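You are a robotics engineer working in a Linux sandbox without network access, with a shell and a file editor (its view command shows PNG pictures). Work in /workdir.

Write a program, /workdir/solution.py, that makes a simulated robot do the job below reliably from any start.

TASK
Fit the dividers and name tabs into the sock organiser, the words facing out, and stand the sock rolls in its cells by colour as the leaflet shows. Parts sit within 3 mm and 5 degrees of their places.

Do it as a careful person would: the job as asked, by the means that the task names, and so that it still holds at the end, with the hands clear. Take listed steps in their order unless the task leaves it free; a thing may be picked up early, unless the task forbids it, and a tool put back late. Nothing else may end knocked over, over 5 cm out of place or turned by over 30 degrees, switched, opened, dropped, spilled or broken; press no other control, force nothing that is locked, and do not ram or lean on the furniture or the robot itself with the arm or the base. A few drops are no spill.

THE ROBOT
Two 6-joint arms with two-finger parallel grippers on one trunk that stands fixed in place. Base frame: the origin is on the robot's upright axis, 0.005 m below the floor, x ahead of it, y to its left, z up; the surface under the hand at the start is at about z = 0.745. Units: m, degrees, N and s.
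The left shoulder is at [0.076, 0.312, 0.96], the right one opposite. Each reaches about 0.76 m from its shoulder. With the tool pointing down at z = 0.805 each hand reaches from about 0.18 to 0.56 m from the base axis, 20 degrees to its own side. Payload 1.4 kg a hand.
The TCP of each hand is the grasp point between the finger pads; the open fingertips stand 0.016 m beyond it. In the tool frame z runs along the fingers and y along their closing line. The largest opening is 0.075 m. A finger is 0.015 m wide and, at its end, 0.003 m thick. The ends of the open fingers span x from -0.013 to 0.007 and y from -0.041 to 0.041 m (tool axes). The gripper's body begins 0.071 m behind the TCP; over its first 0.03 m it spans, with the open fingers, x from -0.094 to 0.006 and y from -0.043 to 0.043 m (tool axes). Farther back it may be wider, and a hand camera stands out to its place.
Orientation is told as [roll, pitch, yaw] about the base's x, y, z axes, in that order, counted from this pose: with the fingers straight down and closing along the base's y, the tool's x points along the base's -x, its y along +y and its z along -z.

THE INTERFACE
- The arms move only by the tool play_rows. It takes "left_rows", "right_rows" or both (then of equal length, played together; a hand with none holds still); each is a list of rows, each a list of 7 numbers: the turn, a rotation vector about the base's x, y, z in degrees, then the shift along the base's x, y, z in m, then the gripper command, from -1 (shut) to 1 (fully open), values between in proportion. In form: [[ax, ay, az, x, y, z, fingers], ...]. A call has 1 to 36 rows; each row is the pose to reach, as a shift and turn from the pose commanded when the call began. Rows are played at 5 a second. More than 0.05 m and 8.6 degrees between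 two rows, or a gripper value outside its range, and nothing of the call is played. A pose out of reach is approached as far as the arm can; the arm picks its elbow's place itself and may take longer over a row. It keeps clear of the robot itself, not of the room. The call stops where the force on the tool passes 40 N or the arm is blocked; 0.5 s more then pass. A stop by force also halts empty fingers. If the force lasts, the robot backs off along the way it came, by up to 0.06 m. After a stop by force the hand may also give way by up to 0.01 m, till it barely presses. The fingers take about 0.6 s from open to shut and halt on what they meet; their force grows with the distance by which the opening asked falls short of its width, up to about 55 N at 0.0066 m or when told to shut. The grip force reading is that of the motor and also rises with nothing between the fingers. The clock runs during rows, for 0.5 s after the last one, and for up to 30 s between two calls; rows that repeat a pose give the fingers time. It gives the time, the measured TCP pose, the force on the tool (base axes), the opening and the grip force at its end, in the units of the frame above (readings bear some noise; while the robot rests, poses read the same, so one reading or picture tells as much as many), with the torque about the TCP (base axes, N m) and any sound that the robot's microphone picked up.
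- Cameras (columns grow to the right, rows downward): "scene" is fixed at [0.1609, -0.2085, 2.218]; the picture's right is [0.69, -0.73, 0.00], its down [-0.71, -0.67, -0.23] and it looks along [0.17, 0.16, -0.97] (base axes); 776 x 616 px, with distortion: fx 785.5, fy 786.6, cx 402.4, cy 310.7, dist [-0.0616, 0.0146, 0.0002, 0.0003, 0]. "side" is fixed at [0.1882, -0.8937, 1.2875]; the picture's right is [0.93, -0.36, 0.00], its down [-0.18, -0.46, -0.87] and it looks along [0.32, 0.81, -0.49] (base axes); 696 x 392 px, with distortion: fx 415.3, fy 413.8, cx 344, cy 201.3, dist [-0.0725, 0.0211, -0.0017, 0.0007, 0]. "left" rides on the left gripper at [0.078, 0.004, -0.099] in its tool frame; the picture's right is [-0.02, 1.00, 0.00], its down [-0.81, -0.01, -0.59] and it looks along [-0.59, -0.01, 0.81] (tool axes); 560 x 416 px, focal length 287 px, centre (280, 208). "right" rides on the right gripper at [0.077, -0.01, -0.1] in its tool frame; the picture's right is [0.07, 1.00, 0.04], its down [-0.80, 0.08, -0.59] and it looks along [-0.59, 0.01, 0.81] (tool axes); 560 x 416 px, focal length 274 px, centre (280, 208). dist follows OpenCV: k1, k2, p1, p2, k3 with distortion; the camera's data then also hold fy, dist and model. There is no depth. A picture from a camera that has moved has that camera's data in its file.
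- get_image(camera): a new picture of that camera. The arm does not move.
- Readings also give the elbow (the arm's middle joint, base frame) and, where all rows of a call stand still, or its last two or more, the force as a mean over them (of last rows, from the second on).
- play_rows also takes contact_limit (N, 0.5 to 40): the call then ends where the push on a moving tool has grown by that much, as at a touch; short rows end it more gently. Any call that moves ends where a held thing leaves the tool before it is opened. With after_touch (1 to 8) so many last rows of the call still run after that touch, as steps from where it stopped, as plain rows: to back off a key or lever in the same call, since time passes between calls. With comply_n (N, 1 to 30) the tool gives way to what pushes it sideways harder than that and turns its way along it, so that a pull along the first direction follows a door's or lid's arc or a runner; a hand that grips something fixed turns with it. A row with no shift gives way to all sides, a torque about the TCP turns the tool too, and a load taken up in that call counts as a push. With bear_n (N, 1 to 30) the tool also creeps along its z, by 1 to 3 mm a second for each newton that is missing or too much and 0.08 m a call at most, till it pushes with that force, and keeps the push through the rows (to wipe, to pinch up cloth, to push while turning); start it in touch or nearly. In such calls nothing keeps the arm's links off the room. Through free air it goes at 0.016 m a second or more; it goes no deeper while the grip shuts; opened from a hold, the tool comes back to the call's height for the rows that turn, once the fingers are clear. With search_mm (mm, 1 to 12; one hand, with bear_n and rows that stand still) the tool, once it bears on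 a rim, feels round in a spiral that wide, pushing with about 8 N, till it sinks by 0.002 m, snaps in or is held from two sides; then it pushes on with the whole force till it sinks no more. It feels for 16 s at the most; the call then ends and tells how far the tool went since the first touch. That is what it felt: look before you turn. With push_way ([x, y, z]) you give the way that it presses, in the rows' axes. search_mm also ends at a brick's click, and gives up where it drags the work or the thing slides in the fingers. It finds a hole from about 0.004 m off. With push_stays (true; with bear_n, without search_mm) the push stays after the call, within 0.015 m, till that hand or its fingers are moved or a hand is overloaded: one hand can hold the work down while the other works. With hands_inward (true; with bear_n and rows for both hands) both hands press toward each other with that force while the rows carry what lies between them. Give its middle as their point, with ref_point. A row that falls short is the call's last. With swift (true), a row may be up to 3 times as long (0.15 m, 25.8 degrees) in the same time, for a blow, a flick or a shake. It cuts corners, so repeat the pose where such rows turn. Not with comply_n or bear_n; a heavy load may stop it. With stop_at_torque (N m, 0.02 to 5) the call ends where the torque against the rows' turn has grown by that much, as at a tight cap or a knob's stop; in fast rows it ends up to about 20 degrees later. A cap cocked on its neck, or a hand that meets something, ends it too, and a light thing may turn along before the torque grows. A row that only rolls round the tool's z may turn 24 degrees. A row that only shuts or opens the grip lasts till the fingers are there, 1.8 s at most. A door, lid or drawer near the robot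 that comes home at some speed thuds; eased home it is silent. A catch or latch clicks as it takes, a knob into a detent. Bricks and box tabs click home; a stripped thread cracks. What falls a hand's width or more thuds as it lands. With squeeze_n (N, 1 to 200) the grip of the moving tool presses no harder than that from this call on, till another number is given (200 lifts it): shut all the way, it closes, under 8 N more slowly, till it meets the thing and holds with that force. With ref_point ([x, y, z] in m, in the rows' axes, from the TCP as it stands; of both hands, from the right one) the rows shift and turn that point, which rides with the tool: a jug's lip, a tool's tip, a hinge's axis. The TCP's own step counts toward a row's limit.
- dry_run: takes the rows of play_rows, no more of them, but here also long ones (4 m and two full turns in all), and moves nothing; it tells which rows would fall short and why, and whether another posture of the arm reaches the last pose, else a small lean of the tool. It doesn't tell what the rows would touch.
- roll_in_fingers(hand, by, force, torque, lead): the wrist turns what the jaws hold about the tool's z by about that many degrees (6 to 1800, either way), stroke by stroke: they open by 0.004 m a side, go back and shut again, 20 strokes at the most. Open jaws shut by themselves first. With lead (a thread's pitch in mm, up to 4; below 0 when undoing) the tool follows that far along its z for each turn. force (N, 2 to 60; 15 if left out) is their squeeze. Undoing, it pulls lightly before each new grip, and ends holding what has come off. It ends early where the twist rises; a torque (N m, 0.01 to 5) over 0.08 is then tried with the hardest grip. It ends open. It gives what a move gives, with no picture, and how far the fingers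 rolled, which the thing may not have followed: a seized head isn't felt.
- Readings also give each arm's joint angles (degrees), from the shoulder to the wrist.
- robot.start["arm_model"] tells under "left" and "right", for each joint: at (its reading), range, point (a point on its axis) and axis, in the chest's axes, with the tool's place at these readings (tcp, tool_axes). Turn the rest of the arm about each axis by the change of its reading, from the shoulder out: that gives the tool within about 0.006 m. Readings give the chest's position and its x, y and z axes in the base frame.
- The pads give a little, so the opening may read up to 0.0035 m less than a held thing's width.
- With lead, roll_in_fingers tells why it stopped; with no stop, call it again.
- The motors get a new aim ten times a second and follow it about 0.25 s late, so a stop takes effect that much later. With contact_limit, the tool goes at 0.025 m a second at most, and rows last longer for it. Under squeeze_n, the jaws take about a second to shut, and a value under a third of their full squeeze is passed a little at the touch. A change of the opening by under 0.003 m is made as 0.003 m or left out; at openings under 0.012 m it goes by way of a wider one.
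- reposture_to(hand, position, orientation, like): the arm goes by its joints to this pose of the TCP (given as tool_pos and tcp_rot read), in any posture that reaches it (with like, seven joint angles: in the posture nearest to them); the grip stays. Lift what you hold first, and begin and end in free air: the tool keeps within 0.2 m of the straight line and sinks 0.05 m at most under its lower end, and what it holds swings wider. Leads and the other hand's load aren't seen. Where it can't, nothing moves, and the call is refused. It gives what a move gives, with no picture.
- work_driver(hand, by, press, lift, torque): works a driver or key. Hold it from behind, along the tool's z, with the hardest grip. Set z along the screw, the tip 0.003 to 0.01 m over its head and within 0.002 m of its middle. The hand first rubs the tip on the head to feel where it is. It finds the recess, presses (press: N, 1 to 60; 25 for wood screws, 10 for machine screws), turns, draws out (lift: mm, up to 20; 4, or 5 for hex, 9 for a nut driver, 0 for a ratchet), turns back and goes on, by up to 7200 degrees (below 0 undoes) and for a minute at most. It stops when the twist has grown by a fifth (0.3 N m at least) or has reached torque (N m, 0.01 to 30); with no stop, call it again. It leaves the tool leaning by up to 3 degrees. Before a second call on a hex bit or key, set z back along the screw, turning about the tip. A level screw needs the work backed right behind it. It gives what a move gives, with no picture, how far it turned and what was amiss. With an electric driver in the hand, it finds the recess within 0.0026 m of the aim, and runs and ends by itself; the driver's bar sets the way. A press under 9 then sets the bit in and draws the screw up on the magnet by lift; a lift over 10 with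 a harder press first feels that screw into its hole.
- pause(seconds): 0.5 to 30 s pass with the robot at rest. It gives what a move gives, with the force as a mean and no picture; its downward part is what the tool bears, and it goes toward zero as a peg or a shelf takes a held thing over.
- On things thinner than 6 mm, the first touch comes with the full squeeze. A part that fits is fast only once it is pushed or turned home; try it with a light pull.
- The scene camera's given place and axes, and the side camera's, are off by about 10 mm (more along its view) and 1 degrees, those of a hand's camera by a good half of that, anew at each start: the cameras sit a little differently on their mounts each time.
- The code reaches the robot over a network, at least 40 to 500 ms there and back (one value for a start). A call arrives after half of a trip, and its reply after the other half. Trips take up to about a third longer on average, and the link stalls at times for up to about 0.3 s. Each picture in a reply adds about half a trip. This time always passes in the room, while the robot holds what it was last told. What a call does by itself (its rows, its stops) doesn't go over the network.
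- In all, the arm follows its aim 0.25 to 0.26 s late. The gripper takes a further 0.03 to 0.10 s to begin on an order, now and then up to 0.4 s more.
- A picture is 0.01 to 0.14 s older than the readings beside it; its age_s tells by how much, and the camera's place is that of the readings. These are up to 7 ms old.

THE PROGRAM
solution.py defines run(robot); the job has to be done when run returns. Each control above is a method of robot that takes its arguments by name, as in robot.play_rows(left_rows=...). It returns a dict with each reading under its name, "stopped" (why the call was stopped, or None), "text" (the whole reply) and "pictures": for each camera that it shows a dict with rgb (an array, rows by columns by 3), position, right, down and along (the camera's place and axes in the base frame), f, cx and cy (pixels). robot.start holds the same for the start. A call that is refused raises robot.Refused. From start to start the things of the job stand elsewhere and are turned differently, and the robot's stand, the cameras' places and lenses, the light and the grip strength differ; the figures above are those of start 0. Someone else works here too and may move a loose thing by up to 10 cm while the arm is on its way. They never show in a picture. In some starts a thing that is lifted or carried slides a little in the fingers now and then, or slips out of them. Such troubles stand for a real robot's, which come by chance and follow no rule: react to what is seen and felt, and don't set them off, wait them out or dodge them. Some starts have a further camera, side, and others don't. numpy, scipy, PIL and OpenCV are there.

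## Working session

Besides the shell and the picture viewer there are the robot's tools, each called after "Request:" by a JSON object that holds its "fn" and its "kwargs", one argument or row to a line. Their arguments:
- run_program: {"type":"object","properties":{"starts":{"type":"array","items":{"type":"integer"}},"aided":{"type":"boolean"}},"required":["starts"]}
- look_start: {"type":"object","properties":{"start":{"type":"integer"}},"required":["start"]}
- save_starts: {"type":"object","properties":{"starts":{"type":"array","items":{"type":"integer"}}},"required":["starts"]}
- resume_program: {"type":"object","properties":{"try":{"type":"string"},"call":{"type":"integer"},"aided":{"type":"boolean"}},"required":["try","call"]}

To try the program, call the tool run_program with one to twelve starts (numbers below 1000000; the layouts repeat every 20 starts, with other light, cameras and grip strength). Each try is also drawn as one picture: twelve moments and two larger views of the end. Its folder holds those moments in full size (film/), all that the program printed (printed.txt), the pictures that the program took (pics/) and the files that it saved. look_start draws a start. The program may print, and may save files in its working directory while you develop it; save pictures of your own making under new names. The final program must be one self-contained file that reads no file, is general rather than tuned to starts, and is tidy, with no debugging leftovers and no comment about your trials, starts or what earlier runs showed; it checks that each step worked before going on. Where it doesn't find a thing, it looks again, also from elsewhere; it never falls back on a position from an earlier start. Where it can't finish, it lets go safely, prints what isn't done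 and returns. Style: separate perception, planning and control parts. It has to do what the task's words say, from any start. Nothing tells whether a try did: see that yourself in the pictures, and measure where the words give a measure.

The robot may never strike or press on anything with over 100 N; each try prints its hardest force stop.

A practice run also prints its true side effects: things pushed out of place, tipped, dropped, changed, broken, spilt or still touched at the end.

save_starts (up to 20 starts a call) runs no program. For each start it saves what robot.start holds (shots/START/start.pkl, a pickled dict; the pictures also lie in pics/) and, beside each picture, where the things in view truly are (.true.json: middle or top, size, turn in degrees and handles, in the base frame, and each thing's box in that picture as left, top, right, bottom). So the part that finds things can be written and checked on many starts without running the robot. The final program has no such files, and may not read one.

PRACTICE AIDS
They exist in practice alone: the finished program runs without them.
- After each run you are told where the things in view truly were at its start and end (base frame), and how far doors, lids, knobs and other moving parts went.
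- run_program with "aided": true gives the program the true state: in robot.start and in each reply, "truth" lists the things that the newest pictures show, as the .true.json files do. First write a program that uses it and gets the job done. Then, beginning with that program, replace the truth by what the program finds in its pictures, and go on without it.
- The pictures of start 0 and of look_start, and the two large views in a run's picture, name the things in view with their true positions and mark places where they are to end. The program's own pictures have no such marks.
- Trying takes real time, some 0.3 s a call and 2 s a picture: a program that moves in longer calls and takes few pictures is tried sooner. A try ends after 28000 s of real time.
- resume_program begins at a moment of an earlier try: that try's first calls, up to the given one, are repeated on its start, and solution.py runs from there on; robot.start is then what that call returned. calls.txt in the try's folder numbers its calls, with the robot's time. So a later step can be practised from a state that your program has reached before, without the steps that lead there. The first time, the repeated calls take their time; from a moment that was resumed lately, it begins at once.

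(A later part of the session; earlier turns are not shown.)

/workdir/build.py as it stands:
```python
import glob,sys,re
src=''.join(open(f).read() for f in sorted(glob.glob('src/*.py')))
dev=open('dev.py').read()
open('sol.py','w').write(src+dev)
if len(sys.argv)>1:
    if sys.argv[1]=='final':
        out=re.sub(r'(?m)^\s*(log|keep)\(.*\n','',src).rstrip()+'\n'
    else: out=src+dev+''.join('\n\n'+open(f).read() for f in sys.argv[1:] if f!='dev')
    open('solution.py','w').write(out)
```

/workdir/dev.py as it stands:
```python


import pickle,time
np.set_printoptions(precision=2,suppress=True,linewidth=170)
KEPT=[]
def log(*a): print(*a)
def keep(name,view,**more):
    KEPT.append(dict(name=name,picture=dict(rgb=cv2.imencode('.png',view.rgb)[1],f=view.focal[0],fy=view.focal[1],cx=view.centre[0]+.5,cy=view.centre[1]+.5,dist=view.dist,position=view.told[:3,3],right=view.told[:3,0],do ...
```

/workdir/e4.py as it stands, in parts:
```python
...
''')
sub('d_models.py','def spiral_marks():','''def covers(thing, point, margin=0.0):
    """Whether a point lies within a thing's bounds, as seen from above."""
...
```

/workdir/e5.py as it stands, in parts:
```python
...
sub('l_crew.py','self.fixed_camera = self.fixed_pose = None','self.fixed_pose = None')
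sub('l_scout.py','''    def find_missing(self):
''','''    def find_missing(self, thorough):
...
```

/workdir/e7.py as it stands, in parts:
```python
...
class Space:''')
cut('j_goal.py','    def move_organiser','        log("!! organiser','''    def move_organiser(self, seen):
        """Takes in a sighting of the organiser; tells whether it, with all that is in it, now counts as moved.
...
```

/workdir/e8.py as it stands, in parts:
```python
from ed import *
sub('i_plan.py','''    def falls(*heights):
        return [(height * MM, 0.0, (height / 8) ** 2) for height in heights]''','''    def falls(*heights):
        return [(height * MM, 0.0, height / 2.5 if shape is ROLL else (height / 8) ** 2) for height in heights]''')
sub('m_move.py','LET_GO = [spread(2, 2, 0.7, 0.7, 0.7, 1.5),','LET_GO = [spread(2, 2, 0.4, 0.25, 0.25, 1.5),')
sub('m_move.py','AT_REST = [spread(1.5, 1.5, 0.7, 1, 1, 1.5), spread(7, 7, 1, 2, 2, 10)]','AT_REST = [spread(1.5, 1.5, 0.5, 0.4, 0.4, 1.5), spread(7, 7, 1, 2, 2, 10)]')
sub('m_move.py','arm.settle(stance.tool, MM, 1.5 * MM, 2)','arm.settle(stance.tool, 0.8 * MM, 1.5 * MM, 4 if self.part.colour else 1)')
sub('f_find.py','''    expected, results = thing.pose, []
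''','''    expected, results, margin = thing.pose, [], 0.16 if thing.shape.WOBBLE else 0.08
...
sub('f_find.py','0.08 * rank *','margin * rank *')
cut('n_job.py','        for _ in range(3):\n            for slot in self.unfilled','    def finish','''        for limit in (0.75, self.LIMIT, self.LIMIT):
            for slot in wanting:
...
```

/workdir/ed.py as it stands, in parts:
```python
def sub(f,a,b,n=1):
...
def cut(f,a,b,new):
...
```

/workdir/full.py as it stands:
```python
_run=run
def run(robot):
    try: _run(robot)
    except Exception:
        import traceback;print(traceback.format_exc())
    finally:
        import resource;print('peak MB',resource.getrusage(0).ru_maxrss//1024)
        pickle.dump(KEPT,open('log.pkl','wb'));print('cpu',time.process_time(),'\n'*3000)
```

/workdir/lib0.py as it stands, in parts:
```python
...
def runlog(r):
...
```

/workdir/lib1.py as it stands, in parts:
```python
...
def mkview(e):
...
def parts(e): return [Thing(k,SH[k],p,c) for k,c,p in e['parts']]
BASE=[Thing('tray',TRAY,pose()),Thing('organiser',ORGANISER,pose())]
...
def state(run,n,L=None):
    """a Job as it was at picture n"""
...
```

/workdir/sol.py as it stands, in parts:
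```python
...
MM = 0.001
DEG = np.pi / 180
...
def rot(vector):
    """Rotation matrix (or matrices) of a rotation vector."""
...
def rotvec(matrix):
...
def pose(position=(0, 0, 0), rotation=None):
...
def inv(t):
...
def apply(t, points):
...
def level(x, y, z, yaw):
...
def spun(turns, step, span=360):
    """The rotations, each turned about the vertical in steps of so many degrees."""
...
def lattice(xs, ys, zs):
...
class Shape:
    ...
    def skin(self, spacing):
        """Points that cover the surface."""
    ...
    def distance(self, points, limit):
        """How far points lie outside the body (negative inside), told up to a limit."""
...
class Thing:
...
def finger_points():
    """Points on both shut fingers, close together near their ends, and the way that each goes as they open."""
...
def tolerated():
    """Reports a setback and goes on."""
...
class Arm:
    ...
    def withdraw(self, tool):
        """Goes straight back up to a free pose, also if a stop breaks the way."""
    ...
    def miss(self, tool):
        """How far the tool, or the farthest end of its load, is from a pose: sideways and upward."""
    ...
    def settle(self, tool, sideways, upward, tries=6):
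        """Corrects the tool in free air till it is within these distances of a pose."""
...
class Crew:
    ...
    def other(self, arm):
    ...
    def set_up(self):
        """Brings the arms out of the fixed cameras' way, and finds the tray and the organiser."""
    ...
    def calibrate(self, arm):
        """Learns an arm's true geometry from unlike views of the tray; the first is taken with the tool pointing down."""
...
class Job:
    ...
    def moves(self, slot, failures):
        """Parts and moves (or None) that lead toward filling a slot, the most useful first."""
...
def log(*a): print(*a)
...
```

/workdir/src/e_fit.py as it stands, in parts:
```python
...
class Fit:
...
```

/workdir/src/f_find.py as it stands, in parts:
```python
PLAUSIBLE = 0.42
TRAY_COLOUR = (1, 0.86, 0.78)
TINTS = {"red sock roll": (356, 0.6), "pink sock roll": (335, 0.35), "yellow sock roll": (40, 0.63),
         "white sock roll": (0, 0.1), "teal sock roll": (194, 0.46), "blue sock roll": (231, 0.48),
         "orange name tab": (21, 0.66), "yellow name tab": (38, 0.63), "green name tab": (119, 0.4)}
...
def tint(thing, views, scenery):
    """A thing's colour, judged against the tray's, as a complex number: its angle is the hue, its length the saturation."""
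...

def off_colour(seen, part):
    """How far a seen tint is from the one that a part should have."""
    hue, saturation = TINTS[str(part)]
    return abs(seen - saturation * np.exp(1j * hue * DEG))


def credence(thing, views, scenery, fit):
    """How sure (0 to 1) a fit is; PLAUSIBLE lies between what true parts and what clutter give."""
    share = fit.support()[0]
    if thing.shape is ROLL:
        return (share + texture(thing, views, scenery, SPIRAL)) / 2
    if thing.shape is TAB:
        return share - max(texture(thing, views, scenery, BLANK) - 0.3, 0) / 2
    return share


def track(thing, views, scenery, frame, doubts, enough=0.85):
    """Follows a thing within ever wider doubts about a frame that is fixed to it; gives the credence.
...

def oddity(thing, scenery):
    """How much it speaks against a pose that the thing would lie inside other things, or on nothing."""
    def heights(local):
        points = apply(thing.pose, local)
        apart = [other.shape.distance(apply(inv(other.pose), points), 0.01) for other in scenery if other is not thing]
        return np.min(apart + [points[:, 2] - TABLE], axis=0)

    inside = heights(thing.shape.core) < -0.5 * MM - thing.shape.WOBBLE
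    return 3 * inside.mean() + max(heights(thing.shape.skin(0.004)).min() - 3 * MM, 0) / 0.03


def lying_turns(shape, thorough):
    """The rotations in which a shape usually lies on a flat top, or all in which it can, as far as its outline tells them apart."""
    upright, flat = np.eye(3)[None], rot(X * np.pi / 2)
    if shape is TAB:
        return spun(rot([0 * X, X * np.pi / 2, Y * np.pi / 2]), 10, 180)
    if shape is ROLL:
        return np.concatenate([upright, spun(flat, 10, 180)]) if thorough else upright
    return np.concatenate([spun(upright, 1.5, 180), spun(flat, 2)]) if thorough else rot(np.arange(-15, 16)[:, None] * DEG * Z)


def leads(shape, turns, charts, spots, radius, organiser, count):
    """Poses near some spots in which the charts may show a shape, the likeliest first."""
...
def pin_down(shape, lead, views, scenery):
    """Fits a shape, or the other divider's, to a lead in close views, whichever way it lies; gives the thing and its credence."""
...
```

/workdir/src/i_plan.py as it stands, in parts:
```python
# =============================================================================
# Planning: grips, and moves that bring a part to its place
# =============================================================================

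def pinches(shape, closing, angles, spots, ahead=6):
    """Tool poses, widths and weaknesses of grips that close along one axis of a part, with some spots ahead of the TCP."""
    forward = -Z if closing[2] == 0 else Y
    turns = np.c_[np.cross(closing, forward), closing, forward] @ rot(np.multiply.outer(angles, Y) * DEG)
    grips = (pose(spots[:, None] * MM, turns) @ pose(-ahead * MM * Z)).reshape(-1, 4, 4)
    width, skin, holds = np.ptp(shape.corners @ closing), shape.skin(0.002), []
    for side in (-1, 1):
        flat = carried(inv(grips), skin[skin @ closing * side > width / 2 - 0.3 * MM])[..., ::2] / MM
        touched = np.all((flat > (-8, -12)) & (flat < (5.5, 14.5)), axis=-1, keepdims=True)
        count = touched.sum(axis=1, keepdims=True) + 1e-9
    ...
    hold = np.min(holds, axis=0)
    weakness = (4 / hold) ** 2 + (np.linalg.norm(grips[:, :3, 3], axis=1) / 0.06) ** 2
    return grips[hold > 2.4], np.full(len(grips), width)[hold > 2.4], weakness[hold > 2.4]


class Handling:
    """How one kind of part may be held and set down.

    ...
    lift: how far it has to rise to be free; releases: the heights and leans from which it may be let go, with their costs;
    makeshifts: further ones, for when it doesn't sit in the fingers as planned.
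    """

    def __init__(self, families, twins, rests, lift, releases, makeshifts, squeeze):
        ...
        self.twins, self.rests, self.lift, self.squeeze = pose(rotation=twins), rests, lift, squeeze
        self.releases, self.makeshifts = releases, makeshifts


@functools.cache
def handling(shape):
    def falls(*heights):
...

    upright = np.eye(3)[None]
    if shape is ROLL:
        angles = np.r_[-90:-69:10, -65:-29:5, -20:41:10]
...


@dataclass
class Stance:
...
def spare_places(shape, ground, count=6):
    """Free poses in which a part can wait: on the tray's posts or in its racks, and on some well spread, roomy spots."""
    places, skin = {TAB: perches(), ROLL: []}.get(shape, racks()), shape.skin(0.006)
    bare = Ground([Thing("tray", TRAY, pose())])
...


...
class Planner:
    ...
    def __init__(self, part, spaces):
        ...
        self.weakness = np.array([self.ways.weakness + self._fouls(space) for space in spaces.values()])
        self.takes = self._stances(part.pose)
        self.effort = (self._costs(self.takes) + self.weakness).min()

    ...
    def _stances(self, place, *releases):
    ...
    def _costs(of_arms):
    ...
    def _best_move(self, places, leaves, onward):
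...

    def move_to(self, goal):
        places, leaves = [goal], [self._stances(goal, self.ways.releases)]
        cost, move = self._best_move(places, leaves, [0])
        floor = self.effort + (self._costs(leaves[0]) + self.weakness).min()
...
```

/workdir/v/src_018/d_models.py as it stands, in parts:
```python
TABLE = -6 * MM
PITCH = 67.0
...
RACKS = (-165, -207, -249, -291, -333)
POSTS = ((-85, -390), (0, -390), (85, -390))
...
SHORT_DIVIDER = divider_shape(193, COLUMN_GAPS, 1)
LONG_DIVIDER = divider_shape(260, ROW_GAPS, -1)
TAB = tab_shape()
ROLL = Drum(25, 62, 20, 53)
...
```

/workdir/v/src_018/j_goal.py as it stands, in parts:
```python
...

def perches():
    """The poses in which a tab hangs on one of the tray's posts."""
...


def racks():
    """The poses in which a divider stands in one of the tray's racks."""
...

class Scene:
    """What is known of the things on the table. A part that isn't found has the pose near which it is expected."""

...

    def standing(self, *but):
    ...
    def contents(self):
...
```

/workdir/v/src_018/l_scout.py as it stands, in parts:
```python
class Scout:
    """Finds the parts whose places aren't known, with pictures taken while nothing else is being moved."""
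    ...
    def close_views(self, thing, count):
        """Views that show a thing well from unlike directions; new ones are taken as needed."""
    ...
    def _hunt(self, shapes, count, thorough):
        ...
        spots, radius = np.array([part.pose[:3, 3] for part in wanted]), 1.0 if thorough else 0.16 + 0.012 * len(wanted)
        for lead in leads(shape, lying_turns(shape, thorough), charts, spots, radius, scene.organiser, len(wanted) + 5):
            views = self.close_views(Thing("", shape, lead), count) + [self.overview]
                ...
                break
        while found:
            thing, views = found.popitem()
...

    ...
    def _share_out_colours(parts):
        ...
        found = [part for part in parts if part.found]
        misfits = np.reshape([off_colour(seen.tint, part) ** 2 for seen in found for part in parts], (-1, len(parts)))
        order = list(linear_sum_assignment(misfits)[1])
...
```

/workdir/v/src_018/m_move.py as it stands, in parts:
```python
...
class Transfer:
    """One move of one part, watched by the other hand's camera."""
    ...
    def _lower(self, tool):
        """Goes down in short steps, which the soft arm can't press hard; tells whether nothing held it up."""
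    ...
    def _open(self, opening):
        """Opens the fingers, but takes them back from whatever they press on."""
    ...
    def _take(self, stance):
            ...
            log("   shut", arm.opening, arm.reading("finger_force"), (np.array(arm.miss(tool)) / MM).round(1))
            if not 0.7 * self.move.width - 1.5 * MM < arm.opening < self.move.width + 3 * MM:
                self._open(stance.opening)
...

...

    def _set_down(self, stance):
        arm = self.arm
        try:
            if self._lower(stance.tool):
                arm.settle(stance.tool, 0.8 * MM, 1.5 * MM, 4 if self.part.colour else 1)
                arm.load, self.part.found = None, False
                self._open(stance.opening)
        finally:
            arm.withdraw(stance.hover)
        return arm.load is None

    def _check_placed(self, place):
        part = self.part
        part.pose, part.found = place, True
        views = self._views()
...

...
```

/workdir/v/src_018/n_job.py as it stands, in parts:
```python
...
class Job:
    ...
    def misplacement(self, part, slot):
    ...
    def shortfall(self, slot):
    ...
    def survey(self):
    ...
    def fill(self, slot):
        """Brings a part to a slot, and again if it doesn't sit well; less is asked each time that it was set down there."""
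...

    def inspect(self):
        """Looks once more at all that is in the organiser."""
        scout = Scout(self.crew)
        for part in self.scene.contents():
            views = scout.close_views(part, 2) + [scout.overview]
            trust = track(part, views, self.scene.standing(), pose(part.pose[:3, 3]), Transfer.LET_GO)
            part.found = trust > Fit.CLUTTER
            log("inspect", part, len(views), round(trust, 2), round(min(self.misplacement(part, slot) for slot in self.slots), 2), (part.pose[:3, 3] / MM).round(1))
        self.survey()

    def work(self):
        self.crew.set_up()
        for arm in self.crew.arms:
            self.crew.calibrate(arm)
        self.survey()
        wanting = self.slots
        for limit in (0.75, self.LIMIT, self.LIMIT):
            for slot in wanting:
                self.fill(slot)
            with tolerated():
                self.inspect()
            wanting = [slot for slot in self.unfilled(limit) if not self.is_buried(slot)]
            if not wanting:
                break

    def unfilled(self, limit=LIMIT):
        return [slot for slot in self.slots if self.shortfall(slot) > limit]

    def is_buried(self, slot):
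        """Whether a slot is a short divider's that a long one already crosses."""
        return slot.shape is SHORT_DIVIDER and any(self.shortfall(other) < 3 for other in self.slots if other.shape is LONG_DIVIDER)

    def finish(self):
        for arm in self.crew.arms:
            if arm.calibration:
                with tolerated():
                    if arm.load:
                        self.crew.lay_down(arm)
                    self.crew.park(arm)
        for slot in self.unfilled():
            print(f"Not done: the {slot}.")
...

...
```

```bash
cd /workdir && cat > e9.py <<'E'
from ed import *
sub('i_plan.py','def pinches(shape, closing, angles, spots, ahead=6):','def pinches(shape, closing, angles, spots, ahead=6, fee=0):')
sub('i_plan.py','weakness = (4 / hold)','weakness = fee + (4 / hold)')
sub('i_plan.py','''    makeshifts: further ones, for when it doesn't sit in the fingers as planned.
    """
''','''    makeshifts: further ones, for where those won't do.
    A grip across the part's narrowest way lines it up best, so the others cost more for its last move.
    """
''')
sub('i_plan.py','''        self.releases, self.makeshifts = releases, makeshifts
''','''        self.releases, self.makeshifts = releases, makeshifts
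        self.last_fees = 12.0 * (self.widths > self.widths.min() + MM)
''')
cut('i_plan.py','    upright = np.eye(3)[None]\n','@dataclass','''    def leans(*options):
        return [(height * MM, side * lean * DEG, fee) for height, lean, fee in options for side in (-1, 1)]

    upright = np.eye(3)[None]
    if shape is ROLL:
        angles = np.r_[-90:-69:10, -65:-29:5, -20:41:10]
        return Handling([pinches(ROLL, Y, angles, lattice([0], [0], [25, 22, 18, 8]))], spun(rot([0 * X, np.pi * X]), 10),
                        np.concatenate([upright, spun(rot(X * np.pi / 2), 45, 180)]), 0.072, falls(0, 3), falls(6, 9, 13, 18), 20)
    if shape is TAB:
        angles = np.r_[-180:-60:15, -60:-30:5, -30:30:15, 30:60:5, 60:180:15]
        by_ends = [pinches(TAB, s * X, angles, lattice([0], [-4, -2, -0.7, 0.7, 2, 4], [2, 5, 7, 9]), 16) for s in (-1, 1)]
        by_ridge = [pinches(TAB, s * X, np.arange(-45, 46, 5), lattice([0], [-2, 2], [10.5, 11.5, 12.5, 13.5]), 16, 2) for s in (-1, 1)]
        by_faces = [pinches(TAB, s * Y, np.arange(0, 360, 10), lattice([-9, 0, 9], [0], [6])) for s in (-1, 1)]
        return Handling(by_ends + by_ridge + by_faces, upright, spun(rot([X * np.pi / 2, -X * np.pi / 2]), 45), 0.045,
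                        falls(0, 3, 6, 9), falls(11, 13) + leans((0, 4, 1), (4, 7, 2.5), (7, 10, 4)), 25)
    return Handling([pinches(shape, Y, np.arange(-60, 41, 10), lattice(np.arange(-80, 81, 10), [0], [8, 14]))], spun(upright, 180),
                    upright[:0], 0.052, falls(0) + leans((28, 4, 5), (28, 7, 6.5)), falls(5, 10, 15), 200)


''')
cut('i_plan.py','    def move_to(self, goal):','        cost, move = self._best_move(places, leaves, [0])','''    def _last_stances(self, goal):
        for releases in (self.ways.releases, self.ways.releases + self.ways.makeshifts):
            of_arms = self._stances(goal, releases)
            for many in of_arms:
                many.cost += self.ways.last_fees
            if (self._costs(of_arms) + self.weakness).min() < 2 * self.PER_MOVE:
                break
        return of_arms

    def move_to(self, goal):
        places, leaves = [goal], [self._last_stances(goal)]
''')
sub('i_plan.py','''        self.takes = self._stances(part.pose)
''','''        self.takes = self._stances(part.pose)
''')
sub('m_move.py','''< arm.opening < self.move.width + 3 * MM:''','''< arm.opening < self.move.width + 1.5 * (MM + part.shape.WOBBLE):''')
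cut('m_move.py','    def _set_down(','    def _check_placed','''    def _set_down(self, stance):
        """Lets the part go only if it has come all the way down; tells whether it has."""
        arm, part = self.arm, self.part
        try:
            if self._lower(stance.tool):
                arm.settle(stance.tool, 0.8 * MM, 1.5 * MM, 4 if part.colour else 1)
                if part.shape is not TAB or arm.miss(stance.tool)[1] < 2.5 * MM:
                    arm.load, part.found = None, False
                    self._open(stance.opening)
        finally:
            arm.withdraw(stance.hover)
        return arm.load is None

''')
# holders
cut('j_goal.py','def perches','class Scene','''def holders(shape):
    """The poses in which a part hangs on one of the tray's posts or stands in one of its racks."""
    perches = [level(x * MM, y * MM, 0.0174, s * np.pi / 2) for x, y in POSTS for s in (-1, 1)]
    return {TAB: perches, ROLL: []}.get(shape, [level(0, y * MM, 0.022, 0) for y in RACKS])


''')
sub('i_plan.py','{TAB: perches(), ROLL: []}.get(shape, racks())','holders(shape)')
cut('l_scout.py','        for lead in leads(','        while found:','''        for lead in [*leads(shape, lying_turns(shape, thorough), charts, spots, radius, scene.organiser, len(wanted) + 5), *holders(shape)]:
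            if len(found) < len(wanted) and overlap(Thing("", shape, lead), scene.standing(scene.tray, scene.organiser) + list(found)) < 0.3:
                views, scenery = self.close_views(Thing("", shape, lead), count) + [self.overview], scene.standing() + list(found)
                if len(views) > 1:
                    thing, trust = pin_down(shape, lead, views, scenery)
                    trust -= max(min(off_colour(tint(thing, views, scenery), wanted)) - 0.28, 0)
                    log("   pinned", len(views), round(trust, 2), round(thing.shape.radius / MM), (thing.pose[:3, 3] / MM).round(1), (rotvec(thing.pose[:3, :3]) / DEG).round())
                    if trust > PLAUSIBLE:
                        found[thing] = views
''')
sub('l_scout.py','[off_colour(seen.tint, part) ** 2 for seen in found for part in parts]','[off_colour(seen.tint, parts) ** 2 for seen in found]')
cut('f_find.py','def off_colour','def credence','''def off_colour(seen, parts):
    """How far a seen tint is from the one that each of some parts should have."""
    hue, saturation = np.transpose([TINTS.get(str(part), WOOD) for part in parts])
    return abs(seen - saturation * np.exp(1j * hue * DEG))


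''')
sub('f_find.py','TINTS = {','WOOD = (30, 0.45)\nTINTS = {')
cut('f_find.py','def oddity','def lying_turns','''def clearances(thing, local, scenery):
    """How far points of a thing lie outside the table and all other things."""
    points = apply(thing.pose, local)
    apart = [other.shape.distance(apply(inv(other.pose), points), 0.01) for other in scenery if other is not thing]
    return np.min(apart + [points[:, 2] - TABLE], axis=0)


def overlap(thing, scenery):
    """The share of a thing that would lie inside others."""
    return np.mean(clearances(thing, thing.shape.core, scenery) < -0.5 * MM - thing.shape.WOBBLE)


def oddity(thing, scenery):
    """How much it speaks against a pose that the thing would lie inside other things, or on nothing."""
    return 3 * overlap(thing, scenery) + max(clearances(thing, thing.shape.skin(0.004), scenery).min() - 3 * MM, 0) / 0.03


''')
cut('n_job.py','    def inspect(','    def finish','''    def inspect(self):
        """Looks once more at all that is in the organiser, but for the short dividers if a long one holds them down."""
        scout, crossed = Scout(self.crew), any(self.shortfall(slot) < 1 for slot in self.slots if slot.shape is LONG_DIVIDER)
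        for part in self.scene.contents():
            if not (crossed and part.shape is SHORT_DIVIDER):
                views = scout.close_views(part, 2) + [scout.overview]
                trust = track(part, views, self.scene.standing(), pose(part.pose[:3, 3]), Transfer.LET_GO, 0.6)
                part.found = trust > Fit.CLUTTER
                log("inspect", part, len(views), round(trust, 2), round(min(self.misplacement(part, slot) for slot in self.slots), 2), (part.pose[:3, 3] / MM).round(1))
        self.survey()

    def in_order(self, slots):
        """The leaflet's order. Among the tabs, those that hang on posts go first, so that the others can be regripped there."""
        def delay(slot):
            tab = next(part for part in self.scene.parts if (part.shape, part.colour) == (TAB, slot.colour))
            return tab.pose[0, 3] - (tab.pose[2, 2] > 0.9)

        for shape, step in itertools.groupby(slots, key=lambda slot: slot.shape):
            yield from sorted(step, key=delay) if shape is TAB else step

    def work(self):
        self.crew.set_up()
        for arm in self.crew.arms:
            self.crew.calibrate(arm)
        self.survey()
        wanting = self.slots
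        for limit in (0.75, self.LIMIT, self.LIMIT):
            for slot in self.in_order(wanting):
                self.fill(slot)
            with tolerated():
                self.inspect()
            wanting = [slot for slot in self.unfilled(limit) if not self.is_buried(slot)]
            if not wanting:
                break

    def unfilled(self, limit=LIMIT):
        return [slot for slot in self.slots if self.shortfall(slot) > limit]

    def is_buried(self, slot):
        """Whether a slot is a short divider's that a long one already crosses."""
        return slot.shape is SHORT_DIVIDER and any(self.shortfall(other) < 3 for other in self.slots if other.shape is LONG_DIVIDER)

''')
cut('n_job.py','''        """Looks once more''','''                views = scout''','''        """Looks once more at all that lies open in the organiser."""
        scout = Scout(self.crew)
        for part in self.scene.contents():
            if not self.is_buried(part.shape):
''')
sub('n_job.py','not self.is_buried(slot)','not self.is_buried(slot.shape)')
cut('n_job.py','    def is_buried','    def finish','''    def is_buried(self, shape):
        """Whether this is the short dividers' shape and a long one already crosses them."""
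        return shape is SHORT_DIVIDER and any(self.shortfall(slot) < 3 for slot in self.slots if slot.shape is LONG_DIVIDER)

''')
sub('d_models.py','TABLE = -6 * MM','''# =============================================================================
# Perception: models of the things and of the robot, in the tray's frame
# =============================================================================

TABLE = -6 * MM''')
E
python3 e9.py; python3 build.py; sed -i 's/perches()/holders(TAB)/' t44.py; ./par.sh t44.py "1 3" "11 18"; cat t40.py | head -20
```

```text
1 [ 0.36 -0.07  0.74] -7  0.8,0.8 0.9,0.9 -,- | B0.8/A4.1 B0.8/A4.2 B0.8/A3.3 B0.8/A3.2 B0.8/A3.3 B0.8/A3.2
3 [0.49 0.08 0.75] 2  0.8,0.8 0.8,0.8 0.8,0.8 | B0.8/A3.3 B0.8/A3.2 B0.8/A3.4 B0.8/A3.2 B-/A3.6 B-/A3.5
11 [0.52 0.02 0.74] 2  0.8,0.8 0.8,0.8 0.8,0.8 | B0.8/A3.3 B0.8/A3.2 B0.8/A3.4 B0.8/A3.4 B-/A4.2 B-/A4.1
18 [0.5  0.02 0.75] 2  0.8,0.8 0.8,0.8 0.8,0.8 | B0.8/A3.3 B0.8/A3.2 B0.8/A3.4 B0.8/A3.3 B-/A3.9 B-/A3.8
from lib1 import *
import sys,collections
D=collections.defaultdict(list)
for r in sys.argv[1:]:
    L=runlog(r+'/');P=parts(L[-1]);k=[e['name'] for e in L].index('scene');V=[mkview(e) for e in L[k:] if e['name']=='look']
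    S=Scout.__new__(Scout);S.views=V;S._add_view=lambda *a:False
    for t in P:
        if t.colour: D[str(t)].append(tint(t,S.close_views(t,2)+[mkview(L[k])],BASE+P))
for k,v in sorted(D.items()): print(k,round(np.angle(np.mean(v))/DEG),round(abs(np.mean(v)),2),'|',' '.join(f'{np.angle(x)/DEG:.0f}/{abs(x):.2f}' for x in v))
```

```bash
cd /workdir && cat > t40.py <<'E'
from lib1 import *
import sys,collections
D=collections.defaultdict(list)
for r in sys.argv[1:]:
    L=runlog(r+'/');m=next((n for n,e in enumerate(L) if len(e['parts'])==20),len(L)-1);L=L[:m+1];P=parts(L[-1]);k=[e['name'] for e in L].index('scene');V=[mkview(e) for e in L[k:] if e['name']=='look']
    S=Scout.__new__(Scout);S.views=V;S._add_view=lambda *a:False
    for t in P: D[str(t)].append(tint(t,S.close_views(t,2)+[mkview(L[k])],BASE+P))
for k,v in sorted(D.items()): print(k,round(np.angle(np.mean(v))/DEG),round(abs(np.mean(v)),2),'|',np.sort([off_colour(x,[k])[0] for x in v])[-4:])
E
cat > t50.py <<'E'
from lib1 import *
job=state('018_start103',79)
for s in job.in_order(job.slots[5:8]):
    for _ in range(4):
        t0=time.time();part,m=next(((p,m) for p,m in job.moves(s,[]) if m),(None,None));print(round(time.time()-t0),m and m.width,m and apply(m.take.tool,finger_points()[0])[:,2].min())
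        if not m: break
        part.pose=m.place
        if job.shortfall(s)<.1: break
E
export OMP_NUM_THREADS=1; python3 t40.py 016_start0 016_start1 016_start2 016_start3 017_start17 018_start103 018_start105 018_start106 > v/o1.txt & python3 t50.py; wait; cat v/o1.txt
```

```text
plan yellow name tab 1.32 floor 1.59 right hand [   0. -390.   18.] [-136.   67.   44.] costs [0.47 0.45] open [34.6 34.6] tilt [30. 30.] drop 0
2 0.0146 0.012021099997018267
plan orange name tab 8.12 floor 4.43 right hand [  85. -390.   18.] [ -85. -390.   17.] costs [0.42 0.24] open [56. 56.] tilt [15. 15.] drop 0
7 0.036000000000000004 0.02683078690229997
plan orange name tab 1.24 floor 1.57 right hand [ -85. -390.   17.] [-136.    0.   44.] costs [0.37 0.42] open [34.6 34.6] tilt [9. 9.] drop 0
1 0.0146 0.012423209315042868
plan green name tab 6.43 floor 1.62 right hand [-133. -412.   10.] [ -85. -390.   17.] costs [0.32 0.87] open [56. 56.] tilt [38. 34.] drop 6
7 0.036000000000000004 0.006535002297958448
plan green name tab 1.19 floor 1.58 right hand [ -85. -390.   17.] [-136.  -67.   44.] costs [0.36 0.39] open [34.6 34.6] tilt [0. 0.] drop 0
1 0.0146 0.013399999999999999
blue sock roll -130 0.48 | [0.05 0.06 0.07 0.07]
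green name tab 123 0.4 | [0.07 0.07 0.08 0.12]
long divider 21 0.45 | [0.09 0.09 0.1  0.11]
orange name tab 23 0.68 | [0.06 0.13 0.16 0.21]
pink sock roll -24 0.36 | [0.06 0.09 0.1  0.12]
red sock roll -5 0.59 | [0.09 0.1  0.1  0.13]
short divider 30 0.39 | [0.13 0.13 0.13 0.13]
teal sock roll -165 0.45 | [0.11 0.12 0.12 0.16]
white sock roll -25 0.09 | [0.16 0.17 0.17 0.19]
yellow name tab 45 0.61 | [0.08 0.09 0.14 0.65]
yellow sock roll 40 0.62 | [0.04 0.07 0.09 0.1 ]
```

```bash
cd /workdir && grep -h "tints.*orange\|tints.*green" runs/01[678]*/printed.txt | sort -u | head -20; python3 build.py full.py
```

```text
   tints [('green', 100, 0.29), ('orange', 34, 0.39), ('yellow', 39, 0.5)]
   tints [('green', 101, 0.46), ('yellow', 101, 0.46), ('orange', 40, 0.54)]
   tints [('yellow', 37, 0.51), ('green', 104, 0.38), ('orange', 17, 0.55)]
   tints [('yellow', 47, 0.59), ('green', 121, 0.33), ('orange', 26, 0.69)]
   tints green:119/0.40 orange:18/0.70 yellow:38/0.71
   tints green:127/0.37 orange:24/0.64 yellow:39/0.78
   tints green:134/0.41 orange:22/0.78 yellow:45/0.61
   tints green:134/0.41 orange:25/0.65 yellow:45/0.61
   tints green:9/0.17 orange:18/0.70 yellow:38/0.71
   tints orange:18/0.70 yellow:38/0.71
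   tints orange:21/0.73 yellow:40/0.65 green:115/0.32
   tints orange:24/0.79 green:127/0.34 yellow:39/0.68
```

Request:
{"fn": "run_program", "kwargs": {
  "starts": [120,121,123,124,127,131]
}}

```text
start 120: the program ran to its end; ended at 6986 s after 4608 calls; force stops 2, the hardest at 40 N; side effects: none; picture: runs/019_start120/film.png
truly, at the start (base frame, m): sock organiser middle [0.494, -0.01, 0.777], turned -96.0 degrees; short divider middle [0.477, -0.191, 0.773], turned 172.0 degrees; short divider middle [0.472, -0.216, 0.773], turned 174.0 degrees; short divider middle [0.468, -0.258, 0.773], turned 174.0 degrees; long divider middle [0.457, -0.316, 0.773], turned 174.0 degrees; long divider middle [0.458, -0.341, 0.773], turned 174.0 degrees; yellow name tab middle [0.476, -0.379, 0.76], turned 125.0 degrees; orange name tab middle [0.513, -0.466, 0.752], turned 131.0 degrees; green name tab middle [0.318, -0.434, 0.76], turned -137.0 degrees; yellow sock roll middle [0.496, 0.238, 0.782], turned -129.0 degrees; yellow sock roll middle [0.65, 0.223, 0.782], turned -21.0 degrees; blue sock roll middle [0.753, 0.133, 0.776], turned -50.0 degrees; blue sock roll middle [0.552, 0.347, 0.782], turned 170.0 degrees; white sock roll middle [0.556, 0.137, 0.782], turned 81.0 degrees; white sock roll middle [0.728, 0.255, 0.776], turned 84.0 degrees; red sock roll middle [0.575, 0.244, 0.782], turned 92.0 degrees
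truly, at the end (base frame, m): sock organiser middle [0.502, 0.017, 0.777], turned -96.0 degrees; short divider middle [0.436, 0.026, 0.781], turned -96.0 degrees; short divider middle [0.502, 0.018, 0.781], turned -96.0 degrees; short divider middle [0.569, 0.011, 0.781], turned -96.0 degrees; long divider middle [0.506, 0.051, 0.781], turned 174.0 degrees; long divider middle [0.498, -0.016, 0.781], turned 174.0 degrees; yellow name tab middle [0.375, 0.099, 0.795], turned -97.0 degrees; orange name tab middle [0.316, -0.365, 0.758], turned -101.0 degrees; green name tab middle [0.189, -0.003, 0.06], turned -23.0 degrees; yellow sock roll middle [0.478, 0.087, 0.79], turned -161.0 degrees; yellow sock roll middle [0.408, 0.095, 0.79], turned 90.0 degrees; blue sock roll middle [0.544, 0.08, 0.79], turned -132.0 degrees; blue sock roll middle [0.609, 0.074, 0.79], turned -131.0 degrees; white sock roll middle [0.468, 0.021, 0.79], turned -149.0 degrees; white sock roll middle [0.403, 0.027, 0.79], turned 43.0 degrees; red sock roll middle [0.536, 0.012, 0.79], turned -180.0 degrees

start 121: the program ran to its end; ended at 1171 s after 818 calls; force stops 0; side effects: none; picture: runs/019_start121/film.png
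truly, at the start (base frame, m): sock organiser middle [0.362, -0.066, 0.762], turned -97.0 degrees; short divider middle [0.344, -0.23, 0.758], turned 173.0 degrees; short divider middle [0.36, -0.254, 0.758], turned 172.0 degrees; short divider middle [0.334, -0.313, 0.758], turned 173.0 degrees; long divider middle [0.329, -0.355, 0.758], turned 173.0 degrees; long divider middle [0.324, -0.397, 0.758], turned 173.0 degrees; yellow name tab middle [0.318, -0.453, 0.754], turned -97.0 degrees; orange name tab middle [0.402, -0.463, 0.754], turned -97.0 degrees; green name tab middle [0.253, -0.441, 0.745], turned 83.0 degrees; yellow sock roll middle [0.448, 0.253, 0.767], turned 136.0 degrees; yellow sock roll middle [0.261, 0.101, 0.767], turned -90.0 degrees; blue sock roll middle [0.491, 0.096, 0.767], turned 176.0 degrees; blue sock roll middle [0.345, 0.133, 0.767], turned -32.0 degrees; white sock roll middle [0.414, 0.096, 0.767], turned -124.0 degrees; white sock roll middle [0.599, 0.298, 0.761], turned 32.0 degrees; red sock roll middle [0.351, 0.197, 0.767], turned 34.0 degrees
truly, at the end (base frame, m): sock organiser middle [0.343, -0.089, 0.762], turned -96.0 degrees; short divider middle [0.276, -0.082, 0.766], turned -96.0 degrees; short divider middle [0.343, -0.089, 0.766], turned -96.0 degrees; short divider middle [0.409, -0.096, 0.766], turned -96.0 degrees; long divider middle [0.346, -0.056, 0.766], turned 174.0 degrees; long divider middle [0.339, -0.123, 0.766], turned 174.0 degrees; yellow name tab middle [0.214, -0.01, 0.78], turned -95.0 degrees; orange name tab middle [0.208, -0.076, 0.78], turned -97.0 degrees; green name tab middle [0.202, -0.143, 0.78], turned -96.0 degrees; yellow sock roll middle [0.249, -0.013, 0.775], turned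 -164.0 degrees; yellow sock roll middle [0.316, -0.02, 0.775], turned -150.0 degrees; blue sock roll middle [0.383, -0.027, 0.775], turned 157.0 degrees; blue sock roll middle [0.45, -0.033, 0.775], turned -61.0 degrees; white sock roll middle [0.31, -0.086, 0.775], turned -144.0 degrees; white sock roll middle [0.243, -0.079, 0.775], turned -117.0 degrees; red sock roll middle [0.443, -0.098, 0.775], turned 46.0 degrees

start 123: the program ran to its end; ended at 1486 s after 912 calls; force stops 0; side effects: none; picture: runs/019_start123/film.png
truly, at the start (base frame, m): sock organiser middle [0.491, 0.076, 0.779], turned -87.0 degrees; short divider middle [0.496, -0.107, 0.775], turned -178.0 degrees; short divider middle [0.5, -0.13, 0.775], turned -177.0 degrees; short divider middle [0.495, -0.155, 0.775], turned 180.0 degrees; long divider middle [0.504, -0.214, 0.775], turned -177.0 degrees; long divider middle [0.506, -0.256, 0.775], turned -177.0 degrees; yellow name tab middle [0.508, -0.313, 0.771], turned -87.0 degrees; orange name tab middle [0.593, -0.309, 0.771], turned -87.0 degrees; green name tab middle [0.377, -0.341, 0.763], turned -165.0 degrees; yellow sock roll middle [0.606, 0.357, 0.784], turned -164.0 degrees; yellow sock roll middle [0.366, 0.416, 0.784], turned -140.0 degrees; blue sock roll middle [0.541, 0.232, 0.784], turned -105.0 degrees; blue sock roll middle [0.522, 0.321, 0.784], turned -166.0 degrees; white sock roll middle [0.463, 0.243, 0.784], turned 108.0 degrees; white sock roll middle [0.606, 0.475, 0.784], turned 104.0 degrees; red sock roll middle [0.455, 0.41, 0.784], turned -172.0 degrees
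truly, at the end (base frame, m): sock organiser middle [0.491, 0.076, 0.779], turned -88.0 degrees; short divider middle [0.424, 0.073, 0.783], turned -87.0 degrees; short divider middle [0.558, 0.079, 0.783], turned 92.0 degrees; short divider middle [0.491, 0.076, 0.783], turned -88.0 degrees; long divider middle [0.492, 0.043, 0.783], turned -177.0 degrees; long divider middle [0.49, 0.11, 0.783], turned -178.0 degrees; yellow name tab middle [0.353, 0.138, 0.797], turned -87.0 degrees; orange name tab middle [0.356, 0.071, 0.797], turned -87.0 degrees; green name tab middle [0.359, 0.003, 0.797], turned -88.0 degrees; yellow sock roll middle [0.388, 0.141, 0.792], turned -135.0 degrees; yellow sock roll middle [0.455, 0.142, 0.792], turned -21.0 degrees; blue sock roll middle [0.522, 0.145, 0.792], turned 174.0 degrees; blue sock roll middle [0.588, 0.147, 0.792], turned 154.0 degrees; white sock roll middle [0.459, 0.075, 0.792], turned 88.0 degrees; white sock roll middle [0.39, 0.073, 0.792], turned 67.0 degrees; red sock roll middle [0.591, 0.079, 0.792], turned 138.0 degrees

start 124: the program ran to its end; ended at 2154 s after 1343 calls; force stops 0; side effects: none; picture: runs/019_start124/film.png
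truly, at the start (base frame, m): sock organiser middle [0.4, 0.093, 0.779], turned -85.0 degrees; short divider middle [0.414, -0.072, 0.775], turned -176.0 degrees; short divider middle [0.418, -0.113, 0.775], turned -175.0 degrees; short divider middle [0.422, -0.155, 0.775], turned -175.0 degrees; long divider middle [0.425, -0.197, 0.775], turned -175.0 degrees; long divider middle [0.429, -0.239, 0.775], turned -175.0 degrees; yellow name tab middle [0.434, -0.296, 0.771], turned -85.0 degrees; orange name tab middle [0.518, -0.288, 0.771], turned -85.0 degrees; green name tab middle [0.349, -0.303, 0.771], turned -85.0 degrees; yellow sock roll middle [0.263, 0.338, 0.784], turned 170.0 degrees; yellow sock roll middle [0.339, 0.433, 0.784], turned -159.0 degrees; blue sock roll middle [0.496, 0.422, 0.784], turned 99.0 degrees; blue sock roll middle [0.35, 0.329, 0.784], turned -102.0 degrees; white sock roll middle [0.266, 0.231, 0.784], turned -93.0 degrees; white sock roll middle [0.408, 0.369, 0.784], turned -143.0 degrees; red sock roll middle [0.269, 0.427, 0.784], turned 106.0 degrees
truly, at the end (base frame, m): sock organiser middle [0.399, 0.093, 0.779], turned -85.0 degrees; short divider middle [0.333, 0.088, 0.783], turned 95.0 degrees; short divider middle [0.4, 0.093, 0.783], turned -85.0 degrees; short divider middle [0.466, 0.099, 0.783], turned -85.0 degrees; long divider middle [0.403, 0.059, 0.783], turned -175.0 degrees; long divider middle [0.396, 0.127, 0.783], turned -175.0 degrees; yellow name tab middle [0.259, 0.149, 0.797], turned -85.0 degrees; orange name tab middle [0.264, 0.08, 0.797], turned -85.0 degrees; green name tab middle [0.27, 0.015, 0.797], turned -85.0 degrees; yellow sock roll middle [0.294, 0.153, 0.792], turned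 -100.0 degrees; yellow sock roll middle [0.36, 0.158, 0.792], turned -140.0 degrees; blue sock roll middle [0.427, 0.162, 0.792], turned -151.0 degrees; blue sock roll middle [0.494, 0.169, 0.792], turned -72.0 degrees; white sock roll middle [0.299, 0.085, 0.792], turned -33.0 degrees; white sock roll middle [0.366, 0.091, 0.792], turned -14.0 degrees; red sock roll middle [0.499, 0.101, 0.792], turned 106.0 degrees

start 127: the program ran to its end; ended at 1325 s after 770 calls; force stops 0; side effects: none; picture: runs/019_start127/film.png
truly, at the start (base frame, m): sock organiser middle [0.454, 0.019, 0.768], turned -90.0 degrees; short divider middle [0.454, -0.146, 0.764], turned 180.0 degrees; short divider middle [0.453, -0.188, 0.764], turned 180.0 degrees; short divider middle [0.453, -0.23, 0.764], turned 180.0 degrees; long divider middle [0.453, -0.272, 0.764], turned 180.0 degrees; long divider middle [0.453, -0.314, 0.764], turned -180.0 degrees; yellow name tab middle [0.453, -0.371, 0.76], turned -90.0 degrees; orange name tab middle [0.559, -0.336, 0.749], turned -13.0 degrees; green name tab middle [0.393, -0.423, 0.749], turned -37.0 degrees; yellow sock roll middle [0.343, 0.168, 0.773], turned 87.0 degrees; yellow sock roll middle [0.331, 0.279, 0.773], turned 177.0 degrees; blue sock roll middle [0.347, 0.343, 0.773], turned -118.0 degrees; blue sock roll middle [0.574, 0.363, 0.773], turned 140.0 degrees; white sock roll middle [0.504, 0.195, 0.773], turned -16.0 degrees; white sock roll middle [0.395, 0.272, 0.773], turned -116.0 degrees; red sock roll middle [0.483, 0.377, 0.773], turned 37.0 degrees
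truly, at the end (base frame, m): sock organiser middle [0.454, 0.019, 0.768], turned -90.0 degrees; short divider middle [0.386, 0.02, 0.772], turned -90.0 degrees; short divider middle [0.453, 0.019, 0.772], turned -90.0 degrees; short divider middle [0.52, 0.019, 0.772], turned -90.0 degrees; long divider middle [0.453, -0.014, 0.772], turned -180.0 degrees; long divider middle [0.454, 0.053, 0.772], turned 180.0 degrees; yellow name tab middle [0.318, 0.086, 0.786], turned -91.0 degrees; orange name tab middle [0.454, -0.37, 0.76], turned -90.0 degrees; green name tab middle [0.318, -0.048, 0.786], turned -90.0 degrees; yellow sock roll middle [0.354, 0.087, 0.781], turned 167.0 degrees; yellow sock roll middle [0.42, 0.086, 0.781], turned 56.0 degrees; blue sock roll middle [0.554, 0.087, 0.781], turned 121.0 degrees; blue sock roll middle [0.488, 0.085, 0.781], turned -140.0 degrees; white sock roll middle [0.354, 0.02, 0.781], turned -37.0 degrees; white sock roll middle [0.422, 0.02, 0.781], turned -156.0 degrees; red sock roll middle [0.554, 0.021, 0.781], turned -22.0 degrees

start 131: the program ran to its end; ended at 1935 s after 1292 calls; force stops 0; side effects: none; picture: runs/019_start131/film.png
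truly, at the start (base frame, m): sock organiser middle [0.522, 0.022, 0.765], turned -88.0 degrees; short divider middle [0.527, -0.143, 0.761], turned -178.0 degrees; short divider middle [0.528, -0.185, 0.761], turned -178.0 degrees; short divider middle [0.518, -0.243, 0.761], turned -179.0 degrees; long divider middle [0.531, -0.269, 0.761], turned -178.0 degrees; long divider middle [0.532, -0.311, 0.761], turned -179.0 degrees; yellow name tab middle [0.475, -0.467, 0.74], turned 146.0 degrees; orange name tab middle [0.619, -0.365, 0.757], turned -88.0 degrees; green name tab middle [0.389, -0.399, 0.751], turned 180.0 degrees; yellow sock roll middle [0.479, 0.269, 0.77], turned -109.0 degrees; yellow sock roll middle [0.457, 0.186, 0.77], turned 94.0 degrees; blue sock roll middle [0.566, 0.349, 0.77], turned -97.0 degrees; blue sock roll middle [0.392, 0.18, 0.77], turned -20.0 degrees; white sock roll middle [0.549, 0.268, 0.77], turned 135.0 degrees; white sock roll middle [0.706, 0.409, 0.764], turned -129.0 degrees; red sock roll middle [0.639, 0.212, 0.77], turned 104.0 degrees
truly, at the end (base frame, m): sock organiser middle [0.522, 0.022, 0.765], turned -89.0 degrees; short divider middle [0.521, 0.022, 0.769], turned -89.0 degrees; short divider middle [0.588, 0.024, 0.769], turned 91.0 degrees; short divider middle [0.454, 0.02, 0.769], turned -89.0 degrees; long divider middle [0.522, -0.011, 0.769], turned -178.0 degrees; long divider middle [0.521, 0.055, 0.769], turned -179.0 degrees; yellow name tab middle [0.384, 0.087, 0.783], turned -89.0 degrees; orange name tab middle [0.387, 0.018, 0.783], turned -88.0 degrees; green name tab middle [0.388, -0.048, 0.783], turned -89.0 degrees; yellow sock roll middle [0.419, 0.088, 0.778], turned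 -129.0 degrees; yellow sock roll middle [0.486, 0.088, 0.778], turned 23.0 degrees; blue sock roll middle [0.553, 0.092, 0.778], turned -117.0 degrees; blue sock roll middle [0.62, 0.091, 0.778], turned -91.0 degrees; white sock roll middle [0.488, 0.021, 0.778], turned 85.0 degrees; white sock roll middle [0.423, 0.019, 0.778], turned -180.0 degrees; red sock roll middle [0.554, 0.022, 0.778], turned 54.0 degrees
```

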